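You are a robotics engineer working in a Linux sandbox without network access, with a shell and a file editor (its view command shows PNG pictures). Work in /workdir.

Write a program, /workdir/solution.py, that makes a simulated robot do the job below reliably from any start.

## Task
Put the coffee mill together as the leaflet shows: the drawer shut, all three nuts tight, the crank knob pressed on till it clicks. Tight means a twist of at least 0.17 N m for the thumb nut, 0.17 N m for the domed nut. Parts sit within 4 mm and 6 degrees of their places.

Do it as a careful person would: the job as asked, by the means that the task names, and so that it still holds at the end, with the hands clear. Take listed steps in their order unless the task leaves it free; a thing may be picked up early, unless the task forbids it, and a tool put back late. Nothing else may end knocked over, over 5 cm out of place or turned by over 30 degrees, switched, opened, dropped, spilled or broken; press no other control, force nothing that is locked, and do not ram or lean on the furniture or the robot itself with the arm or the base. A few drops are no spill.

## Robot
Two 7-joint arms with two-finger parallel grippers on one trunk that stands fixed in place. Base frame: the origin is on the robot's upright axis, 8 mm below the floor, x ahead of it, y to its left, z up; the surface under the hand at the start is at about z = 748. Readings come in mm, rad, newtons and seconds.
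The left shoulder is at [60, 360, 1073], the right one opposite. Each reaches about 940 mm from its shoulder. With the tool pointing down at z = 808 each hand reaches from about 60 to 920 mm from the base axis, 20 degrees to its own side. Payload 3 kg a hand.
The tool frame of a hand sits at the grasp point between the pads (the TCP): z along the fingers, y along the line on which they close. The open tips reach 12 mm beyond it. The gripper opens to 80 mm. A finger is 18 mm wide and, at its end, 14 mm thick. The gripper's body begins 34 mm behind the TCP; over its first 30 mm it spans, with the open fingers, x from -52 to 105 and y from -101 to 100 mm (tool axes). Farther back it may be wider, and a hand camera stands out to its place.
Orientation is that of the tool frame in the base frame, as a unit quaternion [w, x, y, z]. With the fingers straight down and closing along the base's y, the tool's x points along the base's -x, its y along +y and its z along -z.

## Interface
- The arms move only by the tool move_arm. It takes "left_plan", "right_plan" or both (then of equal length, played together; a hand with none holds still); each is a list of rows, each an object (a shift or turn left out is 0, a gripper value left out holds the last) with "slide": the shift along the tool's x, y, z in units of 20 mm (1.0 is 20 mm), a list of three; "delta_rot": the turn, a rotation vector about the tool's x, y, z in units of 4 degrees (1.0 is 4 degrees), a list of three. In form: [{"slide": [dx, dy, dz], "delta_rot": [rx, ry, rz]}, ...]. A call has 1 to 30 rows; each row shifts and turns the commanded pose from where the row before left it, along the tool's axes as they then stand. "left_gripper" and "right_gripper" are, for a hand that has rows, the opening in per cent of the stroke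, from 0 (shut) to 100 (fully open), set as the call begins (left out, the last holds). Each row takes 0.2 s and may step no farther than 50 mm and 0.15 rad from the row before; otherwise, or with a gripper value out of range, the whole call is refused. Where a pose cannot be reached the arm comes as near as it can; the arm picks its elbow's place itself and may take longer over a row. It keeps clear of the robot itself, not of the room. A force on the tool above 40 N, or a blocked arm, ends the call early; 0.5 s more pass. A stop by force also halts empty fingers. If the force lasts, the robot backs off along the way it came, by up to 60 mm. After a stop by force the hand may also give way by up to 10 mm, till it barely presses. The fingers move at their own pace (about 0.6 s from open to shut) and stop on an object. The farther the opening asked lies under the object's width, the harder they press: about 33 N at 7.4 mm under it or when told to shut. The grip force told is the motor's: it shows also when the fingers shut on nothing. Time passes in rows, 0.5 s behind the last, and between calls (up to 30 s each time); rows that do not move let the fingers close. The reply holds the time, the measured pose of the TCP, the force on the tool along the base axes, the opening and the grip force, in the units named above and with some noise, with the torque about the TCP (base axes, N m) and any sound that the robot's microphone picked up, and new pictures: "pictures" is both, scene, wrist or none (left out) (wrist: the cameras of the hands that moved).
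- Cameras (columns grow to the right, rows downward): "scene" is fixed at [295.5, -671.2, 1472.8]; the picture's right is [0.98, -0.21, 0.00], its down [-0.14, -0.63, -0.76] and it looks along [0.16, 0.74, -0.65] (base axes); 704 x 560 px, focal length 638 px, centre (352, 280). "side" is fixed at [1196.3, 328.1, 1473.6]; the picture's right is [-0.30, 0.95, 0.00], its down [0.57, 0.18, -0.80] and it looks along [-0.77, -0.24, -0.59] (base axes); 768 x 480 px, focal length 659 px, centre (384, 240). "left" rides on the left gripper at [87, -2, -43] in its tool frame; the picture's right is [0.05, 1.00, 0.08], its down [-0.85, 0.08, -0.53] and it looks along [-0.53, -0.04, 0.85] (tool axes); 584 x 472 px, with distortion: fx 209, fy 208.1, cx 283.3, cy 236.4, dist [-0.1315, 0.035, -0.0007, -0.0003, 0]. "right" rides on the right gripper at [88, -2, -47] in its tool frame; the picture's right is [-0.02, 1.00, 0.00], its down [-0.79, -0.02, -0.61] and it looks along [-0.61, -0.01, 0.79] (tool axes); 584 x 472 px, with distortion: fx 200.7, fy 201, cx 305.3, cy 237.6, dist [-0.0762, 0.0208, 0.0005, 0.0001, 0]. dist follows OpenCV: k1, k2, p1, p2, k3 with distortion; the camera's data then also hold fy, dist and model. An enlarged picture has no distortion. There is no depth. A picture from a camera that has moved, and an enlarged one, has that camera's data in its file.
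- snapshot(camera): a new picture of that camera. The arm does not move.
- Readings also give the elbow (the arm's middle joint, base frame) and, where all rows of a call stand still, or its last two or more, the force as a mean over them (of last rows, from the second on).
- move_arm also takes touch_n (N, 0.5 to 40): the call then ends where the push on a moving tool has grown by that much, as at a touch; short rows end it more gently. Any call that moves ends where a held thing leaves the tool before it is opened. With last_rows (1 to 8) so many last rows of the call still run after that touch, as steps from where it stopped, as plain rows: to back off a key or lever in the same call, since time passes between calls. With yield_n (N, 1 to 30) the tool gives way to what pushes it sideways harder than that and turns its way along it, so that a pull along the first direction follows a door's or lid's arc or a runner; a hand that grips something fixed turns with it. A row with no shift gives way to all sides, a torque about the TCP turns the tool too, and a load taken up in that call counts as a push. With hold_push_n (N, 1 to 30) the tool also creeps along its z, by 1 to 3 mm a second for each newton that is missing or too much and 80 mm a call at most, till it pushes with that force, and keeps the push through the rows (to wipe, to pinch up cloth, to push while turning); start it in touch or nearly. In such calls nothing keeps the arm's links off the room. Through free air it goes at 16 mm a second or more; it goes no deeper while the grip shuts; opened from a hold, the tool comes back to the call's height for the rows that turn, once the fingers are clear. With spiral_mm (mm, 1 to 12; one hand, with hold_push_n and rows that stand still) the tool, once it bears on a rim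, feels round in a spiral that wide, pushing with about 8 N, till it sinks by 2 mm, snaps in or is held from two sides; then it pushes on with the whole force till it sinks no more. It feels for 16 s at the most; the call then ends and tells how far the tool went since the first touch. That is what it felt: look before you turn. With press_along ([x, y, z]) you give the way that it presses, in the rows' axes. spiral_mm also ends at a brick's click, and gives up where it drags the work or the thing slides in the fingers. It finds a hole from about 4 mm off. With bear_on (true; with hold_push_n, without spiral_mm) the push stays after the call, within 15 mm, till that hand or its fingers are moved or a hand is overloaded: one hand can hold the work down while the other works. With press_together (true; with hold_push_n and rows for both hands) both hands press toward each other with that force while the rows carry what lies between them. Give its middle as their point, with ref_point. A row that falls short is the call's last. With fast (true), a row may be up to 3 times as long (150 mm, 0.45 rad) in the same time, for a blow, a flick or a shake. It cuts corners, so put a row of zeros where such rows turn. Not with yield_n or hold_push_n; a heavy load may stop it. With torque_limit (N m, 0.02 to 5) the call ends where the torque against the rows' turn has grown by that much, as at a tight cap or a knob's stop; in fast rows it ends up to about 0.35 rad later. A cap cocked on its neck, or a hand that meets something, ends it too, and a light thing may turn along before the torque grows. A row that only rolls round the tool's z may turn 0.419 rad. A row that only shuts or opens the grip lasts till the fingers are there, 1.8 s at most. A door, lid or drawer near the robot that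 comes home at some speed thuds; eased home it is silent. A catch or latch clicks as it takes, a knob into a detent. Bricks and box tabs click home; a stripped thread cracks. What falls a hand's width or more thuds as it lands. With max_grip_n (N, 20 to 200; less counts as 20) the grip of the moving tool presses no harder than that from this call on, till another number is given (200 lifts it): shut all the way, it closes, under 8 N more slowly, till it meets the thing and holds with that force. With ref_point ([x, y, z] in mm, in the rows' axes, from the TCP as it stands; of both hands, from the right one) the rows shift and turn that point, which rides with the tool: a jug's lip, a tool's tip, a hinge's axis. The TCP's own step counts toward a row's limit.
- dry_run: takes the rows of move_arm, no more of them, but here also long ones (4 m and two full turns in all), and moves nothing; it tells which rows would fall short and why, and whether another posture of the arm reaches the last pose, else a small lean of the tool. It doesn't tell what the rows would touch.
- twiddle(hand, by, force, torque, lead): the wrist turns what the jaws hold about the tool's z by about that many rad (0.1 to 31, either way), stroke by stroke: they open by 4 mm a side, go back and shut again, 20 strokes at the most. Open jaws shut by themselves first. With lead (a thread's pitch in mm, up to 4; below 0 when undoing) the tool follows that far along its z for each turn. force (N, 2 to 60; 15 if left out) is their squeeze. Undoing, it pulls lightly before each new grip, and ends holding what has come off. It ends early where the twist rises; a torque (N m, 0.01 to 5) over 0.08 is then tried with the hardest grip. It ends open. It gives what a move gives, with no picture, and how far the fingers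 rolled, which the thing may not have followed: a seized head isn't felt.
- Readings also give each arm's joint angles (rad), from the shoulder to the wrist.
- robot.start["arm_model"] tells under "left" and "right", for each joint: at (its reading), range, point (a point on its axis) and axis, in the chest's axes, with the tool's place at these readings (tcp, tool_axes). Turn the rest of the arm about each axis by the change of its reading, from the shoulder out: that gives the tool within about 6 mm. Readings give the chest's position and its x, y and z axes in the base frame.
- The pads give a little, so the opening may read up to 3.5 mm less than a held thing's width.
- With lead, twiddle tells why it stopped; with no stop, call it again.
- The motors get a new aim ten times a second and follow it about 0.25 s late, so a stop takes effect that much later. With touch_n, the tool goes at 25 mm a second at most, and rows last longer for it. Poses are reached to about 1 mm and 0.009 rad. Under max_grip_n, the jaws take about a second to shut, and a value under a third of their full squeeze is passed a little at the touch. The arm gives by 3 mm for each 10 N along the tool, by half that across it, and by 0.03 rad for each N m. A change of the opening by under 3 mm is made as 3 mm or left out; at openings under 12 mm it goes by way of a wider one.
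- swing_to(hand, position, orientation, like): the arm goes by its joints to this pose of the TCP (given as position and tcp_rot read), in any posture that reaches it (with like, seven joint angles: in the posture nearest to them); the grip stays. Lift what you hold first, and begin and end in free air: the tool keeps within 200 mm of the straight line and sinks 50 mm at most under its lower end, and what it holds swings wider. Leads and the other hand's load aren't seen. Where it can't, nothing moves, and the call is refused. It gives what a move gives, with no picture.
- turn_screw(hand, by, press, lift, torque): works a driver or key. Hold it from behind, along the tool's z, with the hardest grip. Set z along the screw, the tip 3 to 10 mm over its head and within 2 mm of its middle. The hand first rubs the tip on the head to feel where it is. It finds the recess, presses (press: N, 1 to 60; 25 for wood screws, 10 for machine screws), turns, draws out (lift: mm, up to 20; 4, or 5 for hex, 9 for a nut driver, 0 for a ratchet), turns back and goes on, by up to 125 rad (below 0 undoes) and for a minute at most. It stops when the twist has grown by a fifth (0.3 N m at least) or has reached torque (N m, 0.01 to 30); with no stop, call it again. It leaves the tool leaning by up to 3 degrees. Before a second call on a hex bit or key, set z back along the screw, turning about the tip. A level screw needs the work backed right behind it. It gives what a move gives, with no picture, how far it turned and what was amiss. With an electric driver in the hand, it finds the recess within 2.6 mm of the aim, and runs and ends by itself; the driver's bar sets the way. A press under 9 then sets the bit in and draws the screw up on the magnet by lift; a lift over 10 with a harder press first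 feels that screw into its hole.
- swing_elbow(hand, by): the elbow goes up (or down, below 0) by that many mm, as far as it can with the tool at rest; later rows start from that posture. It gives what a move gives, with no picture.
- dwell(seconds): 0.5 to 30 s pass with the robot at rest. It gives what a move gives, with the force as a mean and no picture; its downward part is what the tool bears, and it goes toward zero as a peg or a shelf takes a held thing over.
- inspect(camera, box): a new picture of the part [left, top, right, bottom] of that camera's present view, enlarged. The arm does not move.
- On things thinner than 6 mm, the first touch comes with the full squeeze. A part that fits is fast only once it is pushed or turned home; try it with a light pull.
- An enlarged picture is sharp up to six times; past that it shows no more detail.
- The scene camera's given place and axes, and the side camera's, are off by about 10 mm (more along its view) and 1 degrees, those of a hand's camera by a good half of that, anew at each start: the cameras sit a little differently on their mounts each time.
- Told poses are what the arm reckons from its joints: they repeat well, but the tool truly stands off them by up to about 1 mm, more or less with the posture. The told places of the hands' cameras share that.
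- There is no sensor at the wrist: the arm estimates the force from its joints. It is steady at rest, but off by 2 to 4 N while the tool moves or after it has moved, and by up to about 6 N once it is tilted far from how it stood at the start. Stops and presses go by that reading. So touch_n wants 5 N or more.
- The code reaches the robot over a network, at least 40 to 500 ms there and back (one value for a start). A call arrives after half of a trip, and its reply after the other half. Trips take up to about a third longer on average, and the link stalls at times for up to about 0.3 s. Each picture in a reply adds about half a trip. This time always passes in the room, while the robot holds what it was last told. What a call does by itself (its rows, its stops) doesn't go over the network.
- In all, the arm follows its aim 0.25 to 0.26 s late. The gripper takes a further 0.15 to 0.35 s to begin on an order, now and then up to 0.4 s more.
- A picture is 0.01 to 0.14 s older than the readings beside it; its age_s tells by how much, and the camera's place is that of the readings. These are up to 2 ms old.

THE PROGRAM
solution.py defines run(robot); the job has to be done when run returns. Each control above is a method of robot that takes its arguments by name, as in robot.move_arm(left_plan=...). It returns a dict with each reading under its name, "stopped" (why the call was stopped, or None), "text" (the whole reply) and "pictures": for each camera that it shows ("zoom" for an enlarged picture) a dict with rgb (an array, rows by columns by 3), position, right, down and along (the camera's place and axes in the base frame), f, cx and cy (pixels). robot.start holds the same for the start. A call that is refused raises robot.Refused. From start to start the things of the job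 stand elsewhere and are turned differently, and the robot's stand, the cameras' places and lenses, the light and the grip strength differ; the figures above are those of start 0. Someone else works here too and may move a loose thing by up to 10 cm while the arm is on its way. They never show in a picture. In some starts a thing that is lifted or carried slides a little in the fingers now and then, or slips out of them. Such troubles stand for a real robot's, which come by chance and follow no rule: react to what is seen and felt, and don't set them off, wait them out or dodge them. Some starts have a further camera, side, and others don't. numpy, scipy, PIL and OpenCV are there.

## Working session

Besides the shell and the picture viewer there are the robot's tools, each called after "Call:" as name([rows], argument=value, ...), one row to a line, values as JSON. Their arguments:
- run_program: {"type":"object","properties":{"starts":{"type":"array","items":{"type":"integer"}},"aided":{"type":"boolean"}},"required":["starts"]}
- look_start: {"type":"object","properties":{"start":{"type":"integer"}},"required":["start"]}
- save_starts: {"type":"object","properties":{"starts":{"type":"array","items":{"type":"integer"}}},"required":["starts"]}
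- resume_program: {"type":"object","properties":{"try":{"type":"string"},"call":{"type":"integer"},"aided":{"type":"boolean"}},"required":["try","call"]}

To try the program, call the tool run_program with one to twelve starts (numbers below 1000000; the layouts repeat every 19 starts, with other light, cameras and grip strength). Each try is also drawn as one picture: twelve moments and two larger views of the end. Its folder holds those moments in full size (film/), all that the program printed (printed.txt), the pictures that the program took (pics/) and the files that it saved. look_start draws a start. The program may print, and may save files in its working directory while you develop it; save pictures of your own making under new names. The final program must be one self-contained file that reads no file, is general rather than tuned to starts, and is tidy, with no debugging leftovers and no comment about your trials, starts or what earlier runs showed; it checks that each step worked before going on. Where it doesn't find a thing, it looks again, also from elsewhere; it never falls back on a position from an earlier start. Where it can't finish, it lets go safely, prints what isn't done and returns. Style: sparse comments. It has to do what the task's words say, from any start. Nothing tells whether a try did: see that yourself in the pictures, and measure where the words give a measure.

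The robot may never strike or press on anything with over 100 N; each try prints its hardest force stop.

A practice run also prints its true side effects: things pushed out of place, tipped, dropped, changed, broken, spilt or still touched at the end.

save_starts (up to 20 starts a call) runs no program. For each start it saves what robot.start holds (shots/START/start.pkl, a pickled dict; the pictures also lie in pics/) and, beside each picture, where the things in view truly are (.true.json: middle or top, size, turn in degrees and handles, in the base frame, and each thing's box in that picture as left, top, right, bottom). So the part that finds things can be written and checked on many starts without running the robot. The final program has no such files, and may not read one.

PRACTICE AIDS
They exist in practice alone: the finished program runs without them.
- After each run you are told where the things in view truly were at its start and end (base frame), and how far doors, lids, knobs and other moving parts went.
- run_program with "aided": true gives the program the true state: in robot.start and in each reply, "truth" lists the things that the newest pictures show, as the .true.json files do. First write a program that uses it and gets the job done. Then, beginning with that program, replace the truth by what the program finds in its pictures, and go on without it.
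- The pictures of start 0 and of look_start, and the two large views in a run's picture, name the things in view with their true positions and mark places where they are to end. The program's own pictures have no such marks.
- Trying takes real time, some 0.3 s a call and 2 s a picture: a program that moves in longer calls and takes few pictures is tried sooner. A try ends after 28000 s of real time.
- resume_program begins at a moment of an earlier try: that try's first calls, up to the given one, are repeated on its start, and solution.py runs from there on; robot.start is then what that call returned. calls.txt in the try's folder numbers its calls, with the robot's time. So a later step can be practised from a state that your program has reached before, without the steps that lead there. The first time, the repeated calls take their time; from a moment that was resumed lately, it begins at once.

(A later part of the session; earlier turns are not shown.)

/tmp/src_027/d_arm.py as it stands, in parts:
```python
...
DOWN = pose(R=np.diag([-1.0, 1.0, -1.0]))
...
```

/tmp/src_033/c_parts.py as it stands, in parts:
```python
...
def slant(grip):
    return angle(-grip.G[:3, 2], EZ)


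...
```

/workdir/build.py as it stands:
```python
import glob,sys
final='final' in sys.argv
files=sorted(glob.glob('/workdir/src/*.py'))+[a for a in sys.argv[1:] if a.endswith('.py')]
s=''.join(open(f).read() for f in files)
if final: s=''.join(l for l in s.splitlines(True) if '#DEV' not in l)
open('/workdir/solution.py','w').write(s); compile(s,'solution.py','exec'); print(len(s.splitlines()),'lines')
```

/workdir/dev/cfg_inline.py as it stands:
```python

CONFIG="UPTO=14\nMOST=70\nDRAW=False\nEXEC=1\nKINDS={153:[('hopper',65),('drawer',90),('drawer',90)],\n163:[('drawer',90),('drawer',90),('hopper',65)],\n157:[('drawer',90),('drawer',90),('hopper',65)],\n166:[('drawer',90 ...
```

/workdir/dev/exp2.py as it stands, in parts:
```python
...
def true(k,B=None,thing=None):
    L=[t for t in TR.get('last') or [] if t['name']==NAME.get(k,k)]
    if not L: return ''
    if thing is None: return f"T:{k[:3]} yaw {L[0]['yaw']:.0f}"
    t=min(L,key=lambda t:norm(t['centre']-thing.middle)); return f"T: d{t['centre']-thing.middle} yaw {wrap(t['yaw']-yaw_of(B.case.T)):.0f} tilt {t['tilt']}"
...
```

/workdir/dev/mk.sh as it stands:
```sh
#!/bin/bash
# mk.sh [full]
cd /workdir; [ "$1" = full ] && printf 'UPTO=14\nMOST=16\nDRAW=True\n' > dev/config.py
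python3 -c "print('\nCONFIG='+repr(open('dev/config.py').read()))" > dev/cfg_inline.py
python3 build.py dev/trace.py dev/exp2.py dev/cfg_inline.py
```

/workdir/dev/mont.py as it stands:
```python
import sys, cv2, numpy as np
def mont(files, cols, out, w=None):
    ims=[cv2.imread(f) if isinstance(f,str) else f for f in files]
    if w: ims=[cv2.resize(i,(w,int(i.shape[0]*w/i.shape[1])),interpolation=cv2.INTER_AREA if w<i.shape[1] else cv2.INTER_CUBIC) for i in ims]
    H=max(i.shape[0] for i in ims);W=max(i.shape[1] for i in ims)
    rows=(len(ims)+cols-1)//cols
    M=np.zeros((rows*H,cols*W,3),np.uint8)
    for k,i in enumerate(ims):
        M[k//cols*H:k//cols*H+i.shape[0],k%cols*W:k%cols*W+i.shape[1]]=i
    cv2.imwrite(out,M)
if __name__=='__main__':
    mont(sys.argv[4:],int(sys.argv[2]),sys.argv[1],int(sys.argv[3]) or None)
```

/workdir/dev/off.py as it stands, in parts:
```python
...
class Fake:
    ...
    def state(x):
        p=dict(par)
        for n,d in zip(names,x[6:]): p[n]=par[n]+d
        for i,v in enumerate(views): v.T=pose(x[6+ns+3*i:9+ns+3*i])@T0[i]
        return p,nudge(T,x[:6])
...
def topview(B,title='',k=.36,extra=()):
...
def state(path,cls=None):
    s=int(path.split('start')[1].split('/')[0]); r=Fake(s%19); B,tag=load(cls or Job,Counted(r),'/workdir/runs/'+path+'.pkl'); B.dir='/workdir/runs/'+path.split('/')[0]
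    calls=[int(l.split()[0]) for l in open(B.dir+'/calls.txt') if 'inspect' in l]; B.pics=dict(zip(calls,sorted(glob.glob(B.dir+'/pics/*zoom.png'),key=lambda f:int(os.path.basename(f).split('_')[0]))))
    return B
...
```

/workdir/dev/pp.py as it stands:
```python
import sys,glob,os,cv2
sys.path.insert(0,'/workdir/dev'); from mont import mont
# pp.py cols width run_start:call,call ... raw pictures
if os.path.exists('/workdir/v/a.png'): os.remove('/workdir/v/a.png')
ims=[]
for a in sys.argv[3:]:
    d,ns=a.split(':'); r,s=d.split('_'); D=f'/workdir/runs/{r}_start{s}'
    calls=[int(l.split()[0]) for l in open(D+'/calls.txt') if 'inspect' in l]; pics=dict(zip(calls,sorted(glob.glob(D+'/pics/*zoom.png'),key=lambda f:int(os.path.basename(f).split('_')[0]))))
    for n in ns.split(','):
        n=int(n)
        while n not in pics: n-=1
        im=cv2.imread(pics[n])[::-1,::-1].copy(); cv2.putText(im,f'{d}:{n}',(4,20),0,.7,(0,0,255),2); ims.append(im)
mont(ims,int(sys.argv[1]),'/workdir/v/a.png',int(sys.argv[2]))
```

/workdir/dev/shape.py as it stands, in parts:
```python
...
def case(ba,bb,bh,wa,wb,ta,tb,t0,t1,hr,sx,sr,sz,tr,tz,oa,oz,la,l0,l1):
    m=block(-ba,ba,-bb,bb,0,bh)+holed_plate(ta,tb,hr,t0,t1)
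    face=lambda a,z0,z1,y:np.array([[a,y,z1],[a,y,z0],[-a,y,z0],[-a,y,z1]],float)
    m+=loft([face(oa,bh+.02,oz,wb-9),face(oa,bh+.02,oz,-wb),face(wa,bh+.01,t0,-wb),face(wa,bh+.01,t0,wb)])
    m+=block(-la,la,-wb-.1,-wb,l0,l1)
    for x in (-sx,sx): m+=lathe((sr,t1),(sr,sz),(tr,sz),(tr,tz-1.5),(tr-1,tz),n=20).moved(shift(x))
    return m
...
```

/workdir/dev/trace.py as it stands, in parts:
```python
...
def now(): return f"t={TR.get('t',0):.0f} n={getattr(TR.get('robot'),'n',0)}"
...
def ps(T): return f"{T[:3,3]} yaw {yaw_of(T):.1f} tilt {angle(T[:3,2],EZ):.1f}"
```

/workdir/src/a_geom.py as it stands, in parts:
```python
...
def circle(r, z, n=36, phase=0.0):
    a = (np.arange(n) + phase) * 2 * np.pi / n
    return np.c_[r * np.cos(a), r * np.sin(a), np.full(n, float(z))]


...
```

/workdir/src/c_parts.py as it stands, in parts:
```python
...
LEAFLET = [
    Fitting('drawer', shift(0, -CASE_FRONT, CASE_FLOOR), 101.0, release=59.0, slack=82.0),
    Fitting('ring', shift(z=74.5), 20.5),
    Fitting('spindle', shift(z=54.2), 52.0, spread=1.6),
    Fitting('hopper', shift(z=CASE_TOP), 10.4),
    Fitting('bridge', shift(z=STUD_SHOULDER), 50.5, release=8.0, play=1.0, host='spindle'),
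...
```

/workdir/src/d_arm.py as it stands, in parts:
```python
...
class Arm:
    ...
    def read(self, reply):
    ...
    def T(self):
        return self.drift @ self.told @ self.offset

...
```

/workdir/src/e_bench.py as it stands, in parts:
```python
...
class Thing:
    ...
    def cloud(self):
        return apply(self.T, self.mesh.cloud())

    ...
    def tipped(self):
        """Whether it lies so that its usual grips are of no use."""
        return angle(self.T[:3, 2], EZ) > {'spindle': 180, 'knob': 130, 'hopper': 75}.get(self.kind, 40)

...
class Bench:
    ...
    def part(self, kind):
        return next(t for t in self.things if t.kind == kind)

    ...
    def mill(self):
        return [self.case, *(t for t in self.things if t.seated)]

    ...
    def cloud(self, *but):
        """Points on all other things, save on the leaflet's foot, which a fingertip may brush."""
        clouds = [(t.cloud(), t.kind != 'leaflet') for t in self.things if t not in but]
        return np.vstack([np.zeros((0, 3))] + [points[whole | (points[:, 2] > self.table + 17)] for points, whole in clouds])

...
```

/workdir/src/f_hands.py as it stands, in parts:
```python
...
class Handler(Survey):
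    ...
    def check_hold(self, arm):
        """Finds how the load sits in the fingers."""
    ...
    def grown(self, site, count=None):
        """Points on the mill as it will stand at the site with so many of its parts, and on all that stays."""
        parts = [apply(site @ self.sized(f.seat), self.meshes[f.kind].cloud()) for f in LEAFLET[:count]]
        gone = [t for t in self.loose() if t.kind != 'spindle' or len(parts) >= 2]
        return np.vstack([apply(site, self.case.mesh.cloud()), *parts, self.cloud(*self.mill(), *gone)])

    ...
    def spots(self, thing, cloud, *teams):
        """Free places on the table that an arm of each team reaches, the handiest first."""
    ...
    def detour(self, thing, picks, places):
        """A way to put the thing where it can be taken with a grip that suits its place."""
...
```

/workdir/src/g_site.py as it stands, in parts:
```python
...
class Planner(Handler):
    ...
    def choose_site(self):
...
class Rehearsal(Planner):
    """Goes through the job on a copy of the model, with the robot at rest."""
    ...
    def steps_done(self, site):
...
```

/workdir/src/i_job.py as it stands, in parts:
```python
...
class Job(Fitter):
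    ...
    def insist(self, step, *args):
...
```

```bash
cd /workdir && python3 build.py final && for d in $(ls -d runs/* | tail -4); do echo "== $d"; grep "^##\|^push\|trying again\|FAILED" $d/log.txt | cut -c1-170 | uniq | head -40; done
```

```text
2650 lines
== runs/081_start153
####  hopper t=170 n=100
## lies hopper [727.13 399.36 770.14] yaw 115.5 tilt 63.4 T: d[ 0.82 -0.1  -0.55] yaw 126 tilt 63
## got hopper T: d[ 0.04 -0.8  -1.27] yaw 131 tilt 64 t=221 n=135
####  drawer t=235 n=142
## lies drawer [472.98 464.61 743.84] yaw -152.0 tilt 0.0 T: d[0.33 0.8  0.  ] yaw -57 tilt 0
## got drawer T: d[-0.36  1.26  0.38] yaw -57 tilt 0 t=288 n=179
####  drawer t=299 n=186
## lies drawer [520.58 474.86 743.83] yaw -148.0 tilt 0.0 T: d[0.55 0.3  0.01] yaw -53 tilt 0
## got drawer T: d[-0.48 -0.2   0.35] yaw -53 tilt 0 t=349 n=223
== runs/081_start157
####  drawer t=176 n=110
## lies drawer [393.87 192.64 734.55] yaw -81.8 tilt 4.4 T: d[-0.05 -0.8   2.55] yaw -119 tilt 6
## got drawer T: d[-1.34 -0.38  0.63] yaw -119 tilt 6 t=243 n=148
####  drawer t=258 n=155
## lies drawer [396.85 217.51 733.71] yaw 8.5 tilt 0.0 T: d[-0.14 -0.6   1.29] yaw -28 tilt 0
## got drawer T: d[ 0.44 -0.91  0.17] yaw -28 tilt 0 t=325 n=195
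####  hopper t=335 n=202
## lies hopper [599.91 560.06 733.28] yaw -0.5 tilt 0.0 T: d[ 0.09 -0.06  0.57] yaw -124 tilt 0
## got hopper T: d[-0.6  -0.58  0.03] yaw -125 tilt 4 t=400 n=241
== runs/081_start163
####  drawer t=184 n=102
## lies drawer [564.73 439.72 737.7 ] yaw -143.6 tilt 0.0 T: d[-0.46  0.16  0.41] yaw -79 tilt 0
## got drawer T: d[-0.18 -1.39 -1.01] yaw 155 tilt 0 t=299 n=163
####  drawer t=316 n=171
## lies drawer [ 632.48 -255.88  737.76] yaw -99.9 tilt 0.0 T: d[-0.25 -0.52  0.34] yaw -35 tilt 0
## got drawer T: d[-0.43  0.31 -0.94] yaw -35 tilt 0 t=378 n=208
####  hopper t=391 n=215
## lies hopper [578.68 433.26 737.07] yaw 0.6 tilt 0.0 T: d[ 0.32 -0.26 -0.11] yaw 123 tilt 0
## got hopper T: d[ 0.38 -0.24  0.51] yaw 122 tilt 4 t=456 n=253
== runs/081_start166
the case is not yet where it was to go; trying again
####  drawer t=360 n=160
## lies drawer [502.25 345.83 733.43] yaw 17.8 tilt 0.0 T: d[-0.58 -0.24 -0.25] yaw 82 tilt 0
## got drawer T: d[-1.22  0.39 -0.03] yaw 34 tilt 0 t=456 n=213
####  drawer t=468 n=220
## lies drawer [504.94 299.22 733.34] yaw 41.7 tilt 0.0 T: d[ 0.47 -0.79 -0.16] yaw 106 tilt 0
## got drawer T: d[-0.13  0.04 -0.02] yaw -26 tilt 0 t=590 n=283
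####  hopper t=603 n=290
## lies hopper [ 757.92 -195.15  732.8 ] yaw -0.6 tilt 0.0 T: d[-0.92  0.15 -0.77] yaw -93 tilt 0
## got hopper T: d[-0.27 -0.33  0.23] yaw -92 tilt 3 t=664 n=327
```

```bash
cd /workdir && cat > dev/steps.py <<'EOF'
kind='drawer' if C['T0']>500 else 'hopper'
t=B.part(kind); f=next(f for f in LEAFLET if f.kind==kind); B.lost=[t]; B.insist(B.recover)
print('## lies',kind,ps(t.T),true(kind,B,t))
B.insist(B.fetch,t,f); a=[a for a in B.arms if a.load][0]; B.check_hold(a); print('## got',kind,true(kind,B,t),now())
B.insist(B.withdraw)
EOF
cat > dev/config.py <<'EOF'
UPTO=14
MOST=4
DRAW=False
EXEC=1
RES='077_start163/state_452' if T0>500 else '077_start153/state_125'
EOF
dev/mk.sh
```

```text
2789 lines
```

Call:
resume_program(try="077_start163", call=452, aided=true)

```text
start 163: the program ran to its end; ended at 836 s after 47 calls; force stops 0; side effects: none; picture: runs/082_start163/film.png
truly, at the start (base frame, mm): mill case middle [608.0, 129.0, 822.0], turned -65.0 degrees; grounds drawer middle [617.0, 444.0, 762.0], turned -167.0 degrees; burr ring middle [779.0, 169.0, 755.0], turned 173.0 degrees; burr spindle middle [803.0, 331.0, 811.0], turned -14.0 degrees; bean hopper middle [580.0, 277.0, 762.0], turned 74.0 degrees; bridge bar middle [664.0, -121.0, 755.0], turned 63.0 degrees; half lid middle [451.0, -315.0, 750.0], turned 177.0 degrees; half lid middle [730.0, -341.0, 750.0], turned -19.0 degrees; spacer sleeve middle [553.0, -106.0, 745.0], turned -16.0 degrees; setting ring middle [772.0, -113.0, 742.0], turned -87.0 degrees; crank arm middle [780.0, 12.0, 751.0], turned -4.0 degrees; thumb nut middle [750.0, 72.0, 745.0], turned 150.0 degrees; thumb nut middle [525.0, -47.0, 745.0], turned 87.0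 degrees; domed nut middle [526.0, -206.0, 747.0], turned -96.0 degrees; crank knob middle [471.0, -77.0, 752.0], turned -126.0 degrees; parts rest middle [660.0, -114.0, 744.0], turned -91.0 degrees
truly, at the end (base frame, mm): mill case middle [608.0, 129.0, 822.0], turned -65.0 degrees; grounds drawer middle [674.0, 387.0, 768.0], turned -133.0 degrees; burr ring middle [457.0, -176.0, 755.0], turned 120.0 degrees; burr spindle middle [803.0, 331.0, 811.0], turned -14.0 degrees; bean hopper middle [611.0, 302.0, 762.0], turned 104.0 degrees; bridge bar middle [664.0, -121.0, 755.0], turned 63.0 degrees; half lid middle [480.0, -296.0, 750.0], turned -91.0 degrees; half lid middle [730.0, -341.0, 750.0], turned -19.0 degrees; spacer sleeve middle [553.0, -106.0, 745.0], turned -16.0 degrees; setting ring middle [772.0, -113.0, 742.0], turned -87.0 degrees; crank arm middle [780.0, 12.0, 751.0], turned -4.0 degrees; thumb nut middle [695.0, 313.0, 745.0], turned 118.0 degrees; thumb nut middle [525.0, -47.0, 745.0], turned 87.0 degrees; domed nut middle [600.0, -285.0, 747.0], turned -153.0 degrees; crank knob middle [471.0, -77.0, 752.0], turned -126.0 degrees; spindle holder middle [809.0, 242.0, 750.0], turned -124.0 degrees
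```

Call:
resume_program(try="077_start153", call=125, aided=true)

```text
start 153: the program ran to its end; ended at 293 s after 61 calls; force stops 0; side effects: none; picture: runs/083_start153/film.png
truly, at the start (base frame, mm): mill case middle [610.0, 125.0, 822.0], turned -95.0 degrees; grounds drawer middle [584.0, 478.0, 766.0], turned -170.0 degrees; burr ring middle [789.0, 188.0, 759.0], turned -124.0 degrees; burr spindle middle [560.0, 317.0, 811.0], turned 86.0 degrees; bean hopper middle [445.0, 126.0, 766.0], turned -29.0 degrees; bridge bar middle [718.0, -79.0, 760.0], turned -87.0 degrees; half lid middle [542.0, -227.0, 755.0], turned 30.0 degrees; half lid middle [477.0, -8.0, 755.0], turned 3.0 degrees; spacer sleeve middle [771.0, 118.0, 749.0], turned -163.0 degrees; setting ring middle [461.0, -62.0, 747.0], turned 29.0 degrees; crank arm middle [779.0, -23.0, 755.0], turned -57.0 degrees; thumb nut middle [565.0, -37.0, 749.0], turned 109.0 degrees; thumb nut middle [426.0, 237.0, 749.0], turned 125.0 degrees; domed nut middle [716.0, -251.0, 752.0], turned -141.0 degrees; crank knob middle [457.0, -261.0, 757.0], turned -90.0 degrees; spindle holder middle [641.0, 341.0, 754.0], turned -127.0 degrees
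truly, at the end (base frame, mm): mill case middle [610.0, 125.0, 822.0], turned -95.0 degrees; grounds drawer middle [584.0, 478.0, 766.0], turned -170.0 degrees; burr ring middle [789.0, 188.0, 759.0], turned -124.0 degrees; burr spindle middle [560.0, 317.0, 811.0], turned 86.0 degrees; bean hopper middle [732.0, 460.0, 766.0], turned -105.0 degrees; bridge bar middle [718.0, -79.0, 760.0], turned -87.0 degrees; half lid middle [542.0, -227.0, 755.0], turned 30.0 degrees; half lid middle [477.0, -8.0, 755.0], turned 3.0 degrees; spacer sleeve middle [771.0, 118.0, 749.0], turned -163.0 degrees; setting ring middle [461.0, -62.0, 747.0], turned 29.0 degrees; crank arm middle [779.0, -23.0, 755.0], turned -57.0 degrees; thumb nut middle [565.0, -37.0, 749.0], turned 109.0 degrees; thumb nut middle [426.0, 237.0, 749.0], turned 125.0 degrees; domed nut middle [716.0, -251.0, 752.0], turned -141.0 degrees; crank knob middle [457.0, -261.0, 757.0], turned -90.0 degrees
```

```bash
cd /workdir && python3 build.py final && for d in $(ls -d runs/* | tail -2); do echo "== $d"; grep "^##\|^push\|^take\|^carry\|see \|trying again\|FAILED" $d/log.txt | cut -c1-170 | uniq | head -40; done
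```

```text
2650 lines
== runs/082_start163
  see drawer [743.72 346.42 785.14] yaw -128.1 tilt 90.0 0.5 0.0
## lies drawer [743.72 346.42 785.14] yaw -128.1 tilt 90.0 T: d[-5.58 24.13 -2.14] yaw 4 tilt 90
push drawer left [743.72 346.42 785.14] yaw -128.1 tilt 90.0 tool [658.17 347.61 824.22] yaw -56.1 tilt 0.0 [45.63 30.71  9.43] t=768 n=465
  see drawer [684.44 430.59 784.65] yaw -55.2 tilt 90.0 0.66 0.0
push drawer left [684.44 430.59 784.65] yaw -55.2 tilt 90.0 tool [768.31 440.14 824.12] yaw -49.6 tilt 0.0 [-41.87 -35.67   9.42] t=790 n=477
  see drawer [649.13 410.91 740.06] yaw -132.6 tilt 6.7 0.56 0.0
found no way to take the drawer; trying again
FAILED t=836 n=499 ~~~~~~~~~~~^^^^^^^^^^^^^^^^^^^^^^
== runs/083_start153
  see hopper [752.09 374.79 770.05] yaw 16.8 tilt 63.4 0.76 0.0
## lies hopper [752.09 374.79 770.05] yaw 16.8 tilt 63.4 T: d[ 0.03  0.19 -0.45] yaw 48 tilt 63
carry hopper to [756.99 307.34 747.77] yaw 44.7 tilt 8.6
take hopper left 9.5 lean 40 open 14 t=216 n=138
  see hopper [752.45 374.35 770.06] yaw 113.3 tilt 63.4 0.74 0.0
  see hopper [752.28 374.8  770.07] yaw 112.9 tilt 63.4 0.73 0.0
  see hopper [756.31 305.   743.26] yaw 0.3 tilt 0.0 0.73 0.0
take hopper left 8.7 lean 33 open 14 t=252 n=162
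  see hopper [756.61 304.83 743.27] yaw 15.4 tilt 0.0 0.71 0.0
  see hopper [756.23 304.95 743.26] yaw 14.7 tilt 0.0 0.7 0.0
## got hopper T: d[ 0.33  0.62 -0.32] yaw -11 tilt 3 t=268 n=173
carry hopper to [732.   460.   743.35] yaw 15.0 tilt 0.0
```

```bash
cd /workdir && tail -32 runs/082_start163/log.txt | cut -c1-200; ls runs/082_start163; python3 dev/pp.py 3 520 082_163:13,25,37
```

```text
found no way to take the drawer; trying again
!! TROUBLE t=812 n=489 fetch>detour 
== saved 489 (14, None) t=812 n=489
found no way to take the drawer; trying again
!! TROUBLE t=825 n=493 fetch>detour 
== saved 493 (14, None) t=825 n=493
found no way to take the drawer; trying again
!! TROUBLE t=833 n=497 fetch>detour 
== saved 497 (14, None) t=833 n=497
found no way to take the drawer; trying again
!! TROUBLE t=836 n=499 fetch>detour 
== saved 499 (14, None) t=836 n=499
FAILED t=836 n=499 ~~~~~~~~~~~^^^^^^^^^^^^^^^^^^^^^^
  File "solution.py", line 1882, in detour
    raise Trouble(f'found no way to take the {thing.kind}')
<run_path>.Trouble: found no way to take the drawer

During handling of the above exception, another exception occurred:

Traceback (most recent call last):
  File "solution.py", line 2785, in run
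    if C.get('EXEC'): exec(open('/workdir/dev/steps.py').read(),{**globals(),**locals()})
                      ~~~~^^^^^^^^^^^^^^^^^^^^^^^^^^^^^^^^^^^^^^^^^^^^^^^^^^^^^^^^^^^^^^^
  File "<string>", line 4, in <module>
  File "solution.py", line 2646, in insist
    on_trouble(self, trouble)  #DEV
    ~~~~~~~~~~^^^^^^^^^^^^^^^
  File "solution.py", line 2769, in on_trouble
    if TR['troubles']>=TR.get('most',6): raise SystemError('too many troubles')
                                         ^^^^^^^^^^^^^^^^^^^^^^^^^^^^^^^^^^^^^^
SystemError: too many troubles

calls.txt
film
film.png
log.txt
pics
printed.txt
solution.py
state_489.pkl
state_493.pkl
state_497.pkl
state_499.pkl
```

View /workdir/v/a.png

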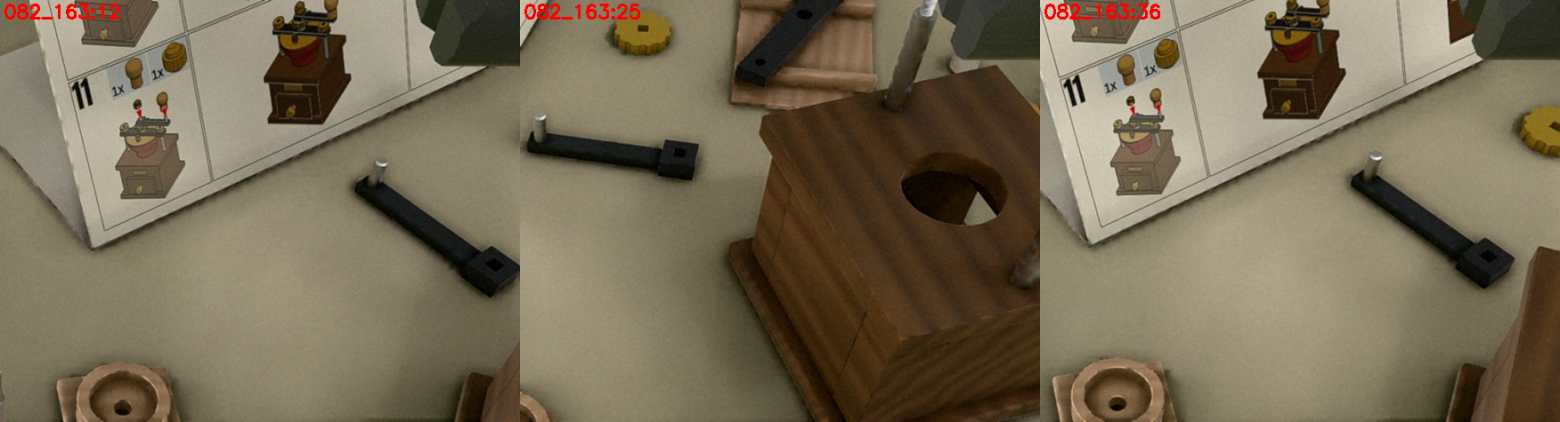

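```bash
cd /workdir && cat > /tmp/d163.py <<'EOF'
exec(open('/workdir/dev/off.py').read())
B=state('082_start163/state_493'); t=B.part('drawer'); print(ps(t.T),t.T[:3,2],t.tipped())
picks=B.picks(t)
for h in picks: print('pick',h.arm.side,round(h.cost,1),round(slant(h.grip)),ps(h.T@h.grip.G@DOWN),h.grip.exact,h.grip.G[:3,3])
ft=LEAFLET[0]
places=list(B.places(t,ft,B.case.T))
for h in places: print('place',h.arm.side,round(h.cost,1),h.grip.G[:3,3])
later=np.vstack([B.cloud(t,*B.mill()),B.grown(B.site)]); cloud=np.vstack([later,B.case.cloud()])
S=B.spots(t,cloud,{h.arm for h in picks},{h.arm for h in places}) if places else []; print(S)
try: print([(round(h.cost,1),ps(h.T),round(slant(h.grip))) for h in B.detour(t,picks,places)])
except Trouble as e: print(e)
cv2.imwrite('/workdir/v/a.png',topview(B,k=.7,extra=[(circle(6,0)+[*s,0],(0,160,0)) for s in S]))
EOF
python3 /tmp/d163.py
```

```text
[649.13 410.91 740.06] yaw -132.6 tilt 6.7 [-0.09  0.08  0.99] False
pick left 1.9 0 [702.58 414.66 784.42] yaw -42.7 tilt 6.7 False [-39.15  41.69  39.6 ]
pick left 2.1 15 [702.58 414.66 784.42] yaw -42.6 tilt 8.3 False [-39.15  41.69  39.6 ]
pick left 3.5 26 [702.58 414.66 784.42] yaw -42.6 tilt 19.3 False [-39.15  41.69  39.6 ]
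pick left 3.7 15 [702.58 414.66 784.42] yaw -42.7 tilt 21.7 False [-39.15  41.69  39.6 ]
pick left 4.4 20 [685.66 430.26 783.82] yaw -42.8 tilt 26.7 True [-39.15  18.76  41.69]
pick left 5.1 26 [702.58 414.66 784.42] yaw -42.8 tilt 32.7 False [-39.15  41.69  39.6 ]
pick left 5.3 0 [721.03 344.4  791.45] yaw -132.6 tilt 6.7 False [  0.   103.28  39.6 ]
pick left 5.5 0 [721.03 344.4  791.45] yaw 47.4 tilt 6.7 False [  0.   103.28  39.6 ]
pick left 6.3 15 [721.03 344.4  791.45] yaw -130.9 tilt 16.6 False [  0.   103.28  39.6 ]
pick left 6.7 15 [721.03 344.4  791.45] yaw 49.1 tilt 16.6 False [  0.   103.28  39.6 ]
pick left 7.9 26 [721.03 344.4  791.45] yaw -129.4 tilt 27.0 False [  0.   103.28  39.6 ]
pick left 8.3 36 [702.58 414.66 784.42] yaw -42.5 tilt 29.3 False [-39.15  41.69  39.6 ]
place right 4.0 [-39.15  18.76  41.69]
place right 3.9 [39.15 18.76 41.69]
[array([ 552., -212.]), array([768.,  88.]), array([756., 136.]), array([ 672., -248.]), array([816.,  88.]), array([804., 136.]), array([ 720., -248.]), array([ 768., -212.]), array([ 768., -260.]), array([588., 424.]), array([636., 424.]), array([684., 400.]), array([600., 472.]), array([ 816., -296.]), array([732., 388.]), array([912., 232.])]
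found no way to take the drawer
```

View /workdir/v/a.png

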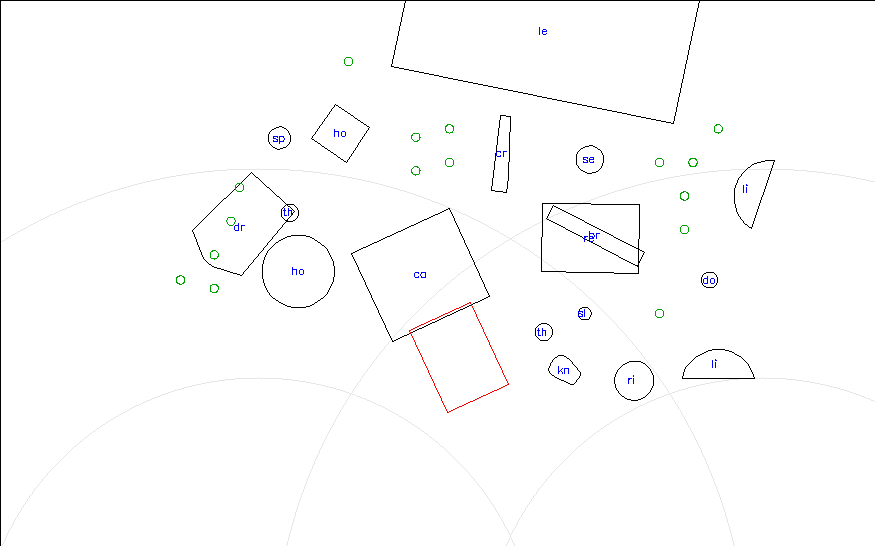

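```bash
cd /workdir && sed -n 1,95p src/g_site.py; grep -n "roomy" src/*.py; cat > /tmp/d163.py <<'EOF'
exec(open('/workdir/dev/off.py').read())
B=state('082_start163/state_493'); t0=time.time()
print('here',Rehearsal(B).steps_done(B.case.T))
site=B.choose_site(); print(ps(B.case.T),'->',ps(site),Rehearsal(B).steps_done(site),time.time()-t0)
EOF
python3 /tmp/d163.py | tail
```

```text
# ---------------------------------------------------------------- making room

class Planner(Handler):
    def post(self, site, bearing, out=0.0):
        """The tool's pose where its shut fingers stand in the crank's way."""
        return pose(site[:3, 3]) @ turn(EZ, bearing) @ self.sized(shift(88 + out, 0, 184)) @ turn(EY, 45) @ DOWN @ turn(EZ, 180)

    def teams(self, site, crank_yaw):
        """Ways for one arm to turn the domed nut while the other stops the crank, as (cost, arm, the other's bearing)."""
        nut = apply(site, [0, 0, 200 * self.scale])
        for arm in self.arms:
            other = self.other(arm)
            for aside in np.arange(-45, 31, 7.5):
                bearing = other.bearing(nut) + 180 + aside * other.sign
                tools = [(arm, tool_pose(nut + z * EZ, bearing + yaw)) for z, yaw in ((0, -45), (0, 45), (90, 0))]
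                tools += [(other, self.post(site, bearing, out)) for out in (0, 70)]
                cost = sum(a.strain(T) for a, T in tools) / 3 + abs(aside + 25) / 20
                if cost < np.inf and abs(wrap(bearing - crank_yaw)) > 25 and all(a.posture(T) is not None for a, T in tools):
                    folded_wrist = max(abs(other.posture(self.post(site, bearing))[4]) - 1.4, 0)
                    yield cost + 4 * folded_wrist, arm, bearing

    def boxed_in(self, thing, site):
        """Whether the mill, at the site or a little nearer, will keep the hands from the thing when its turn comes."""
        count = max(k for k, f in enumerate(LEAFLET) if f.kind == thing.kind)
        nearer = pose(6 * unit((thing.middle - site[:3, 3]) * [1, 1, 0]) + 2 * EZ) @ site
        return not any(self.holds(thing, thing.T, cloud=self.grown(nearer, count)))

    def suits(self, site, staying):
        return (self.pushers(site, staying) and any(self.teams(site, yaw_of(site)))
                and all(any(self.places(self.part(f.kind), f, site, self.grown(site, k))) for k, f in enumerate(LEAFLET))
                and (site is self.case.T or self.case_hold(site)))

    def case_hold(self, site):
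        """The best hold in which the case can be slid to the site."""
        cloud = self.cloud(self.case, *(t for t in self.loose() if t.kind != 'spindle'))
        holds = []
        for hold in self.holds(self.case, self.case.T, cloud=cloud):
            tools = [T @ hold.grip.G for T in between(self.case.T, site, 30, 0.25)]
            cost = hold.cost + max(map(hold.arm.strain, tools))
            if cost < np.inf and all(self.room(hold.arm, T, hold.opening, cloud) > 14 and self.reaches(hold.arm, T) for T in tools):
                holds.append(hold._replace(cost=cost))
        return min(holds, key=lambda hold: hold.cost, default=None)

    def sites(self, strict):
        """Poses of the case in which the mill might be built, those with the least shifting about first."""
        things = [t for t in self.things if t not in self.mill()]
        clouds = [t.cloud()[::len(t.cloud()) // (600 if t.kind == 'leaflet' else 120) + 1] for t in things]
        points, owner = np.vstack(clouds), np.repeat(np.arange(len(things)), list(map(len, clouds)))
        kinds = np.array([t.kind for t in things])
        stuck = [t for t in self.loose() if not any(self.holds(t, t.T, cloud=self.grown(self.case.T, 2 * (t.kind == 'spindle'))))
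                 and any(self.holds(t, t.T, cloud=self.cloud(*self.mill(), *self.loose())))]
        movable = [t in self.loose() and t not in stuck for t in things]
        bother = np.where(movable, 1.0 + 8 * (kinds == 'spindle') + (kinds == 'drawer'), 100.0)
        shoulders = np.array([arm.shoulder[:2] for arm in self.arms])
        in_reach = np.array([norm(shoulders - t.middle[:2], axis=1) < 800 for t in things])
        direct = [hold for hold in self.picks(self.part('drawer')) if hold.grip.exact]
        entry, sites = self.sized(short_of(LEAFLET[0], 110)), []
        for x, y, yaw in np.mgrid[-160:161:20, -160:161:20, -165:166:15].reshape(3, -1).T:
            site = shift(x, y) @ self.case.T @ turn(EZ, yaw) if x or y or yaw else self.case.T
            spans = norm(shoulders - site[:2, 3], axis=1)
            swept, before = self.claimed(site, points, 13)
            moved = ~in_reach[:, spans < 750].any(1) & movable
            moved[owner[swept | before & (kinds[owner] != 'drawer')]] = True
            moved[kinds == 'drawer'] |= all(hold.arm.strain(site @ entry @ hold.grip.G) == np.inf for hold in direct)
            cost = bother[moved].sum() + ((spans.min() - 540) / 170) ** 8
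            cost += (site is not self.case.T) * (1.2 + np.hypot(x, y) / 150 + abs(yaw) / 150)
            if cost < 100 and (x == y == 0 or cv2.pointPolygonTest(self.ground, site[:2, 3], True) > 80):
                sites.append((cost, site, ~moved & (kinds != 'drawer')))
        given = []
        for cost, site, stays in sorted(sites, key=lambda s: s[0]):
            if (all(norm(apply(site - T, self.case.mesh.corners()), axis=1).max() > 35 for T in given)
                    and not any(self.boxed_in(t, site) for t in stuck if strict) and self.suits(site, points[stays[owner]])):
                print('site', round(cost, 1), ps(site), 'from', ps(self.case.T))  #DEV
                given.append(site)
                yield site

    def choose_site(self):
        tried = []
        for strict in (True, False):
            for site in islice(self.sites(strict), 6):
                tried.append((Rehearsal(self).steps_done(site), site))
                if tried[-1][0] == len(LEAFLET):
                    return site
        if not tried:
            raise Trouble('found no room to build the mill in')
        return max(tried, key=lambda t: t[0])[1]

    def slide_case(self, site, hold):
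        self.unload()
        self.take(self.case, hold, 9)
        start = self.case.T
        hold.arm.go([shift(z=9) @ T @ inv(hold.arm.hold) for T in between(start, site, 7, 0.06)])
        self.set_down(hold._replace(T=site))
src/e_bench.py:75:        self.roomy = self.closed = False
src/e_survey.py:333:        self.roomy, (x, y, _) = False, thing.middle
src/g_site.py:111:        self.goal, self.roomy = None, True
src/h_fit.py:261:                self.roomy = False
src/h_fit.py:272:            if fitting.kind == 'drawer' and not self.roomy:
  rehearsal: found no way to take the drawer
here 0
site 0.0 [607.41 129.05 737.93] yaw -65.2 tilt 0.0 from [607.41 129.05 737.93] yaw -65.2 tilt 0.0
  rehearsal: found no way to take the drawer
site 1.4 [607.41 129.05 737.93] yaw -95.2 tilt 0.0 from [607.41 129.05 737.93] yaw -65.2 tilt 0.0
[607.41 129.05 737.93] yaw -65.2 tilt 0.0 -> [607.41 129.05 737.93] yaw -95.2 tilt 0.0 14 29.895102500915527
```

```bash
cd /workdir && python3 build.py final && python3 keep/lint.py && cp solution.py keep/final_5.py && diff keep/final_4.py solution.py; grep -nE "pickle|truth|traceback|#DEV|open\(" solution.py; grep -n "print(" solution.py
```

```text
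2650 lines
once: ['__add__']
undefined: set()
attrs never read: set()
unused in take {'thing', 'hold', 'lift'}
unused in carry {'pick'}
unused in dislodge {'thing'}
longest 136
1798c1798,1799
<         for arm, T in self.pokes(thing, way, height - 7, cloud):
---
>         below = 20 if thing.kind == 'drawer' and abs(thing.T[2, 0]) > 0.7 else 7  # its front stands out over its side
>         for arm, T in self.pokes(thing, way, height - below, cloud):
1832c1833
<         if thing.tipped() or thing.kind not in ('knob', 'spindle') and all(slant(h.grip) > 50 for h in picks):
---
>         if thing.tipped() or thing.kind not in ('knob', 'spindle') and all(slant(h.grip) > 46 for h in picks):
2508c2509
<         arm = self.handiest(nut, 110)
---
>         arm, yaws = self.handiest(nut, 110), ()
2520c2521,2523
<             self.come_over(arm, nut, yaw - error / 2, grip.width + 7)
---
>             first = yaws[-1] if turns else yaw - error / 2  # the pads may square the nut as they shut
>             yaws = first + error * np.sin(np.linspace(0, np.pi / 2, int(abs(error) / 5) + 4)) ** 2
>             self.come_over(arm, nut, first, grip.width + 7)
2522,2524c2525,2526
<             arm.touch(tool_pose(p, yaw - error / 2), 10, 3)
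<             arm.go([arm.aim] + [tool_pose(p, yaw + error * k) for k in -np.cos(np.linspace(0, np.pi, int(abs(error) / 5) + 4)) / 2],
<                    rest=3, grip=0, max_grip_n=NUT_GRIP)
---
>             arm.touch(tool_pose(p, first), 10, 3)
>             arm.go([arm.aim] + [tool_pose(p, a) for a in yaws], rest=3, grip=0, max_grip_n=NUT_GRIP)
2595:                print(f'{trouble}; trying again')
2644:        print('The mill is put together.')
2646:        print(f'Gave up: {trouble}. Not done: {", ".join(f.kind for f in undone)}.')
2650:        print(f'The hands are not clear: {trouble}.')
```

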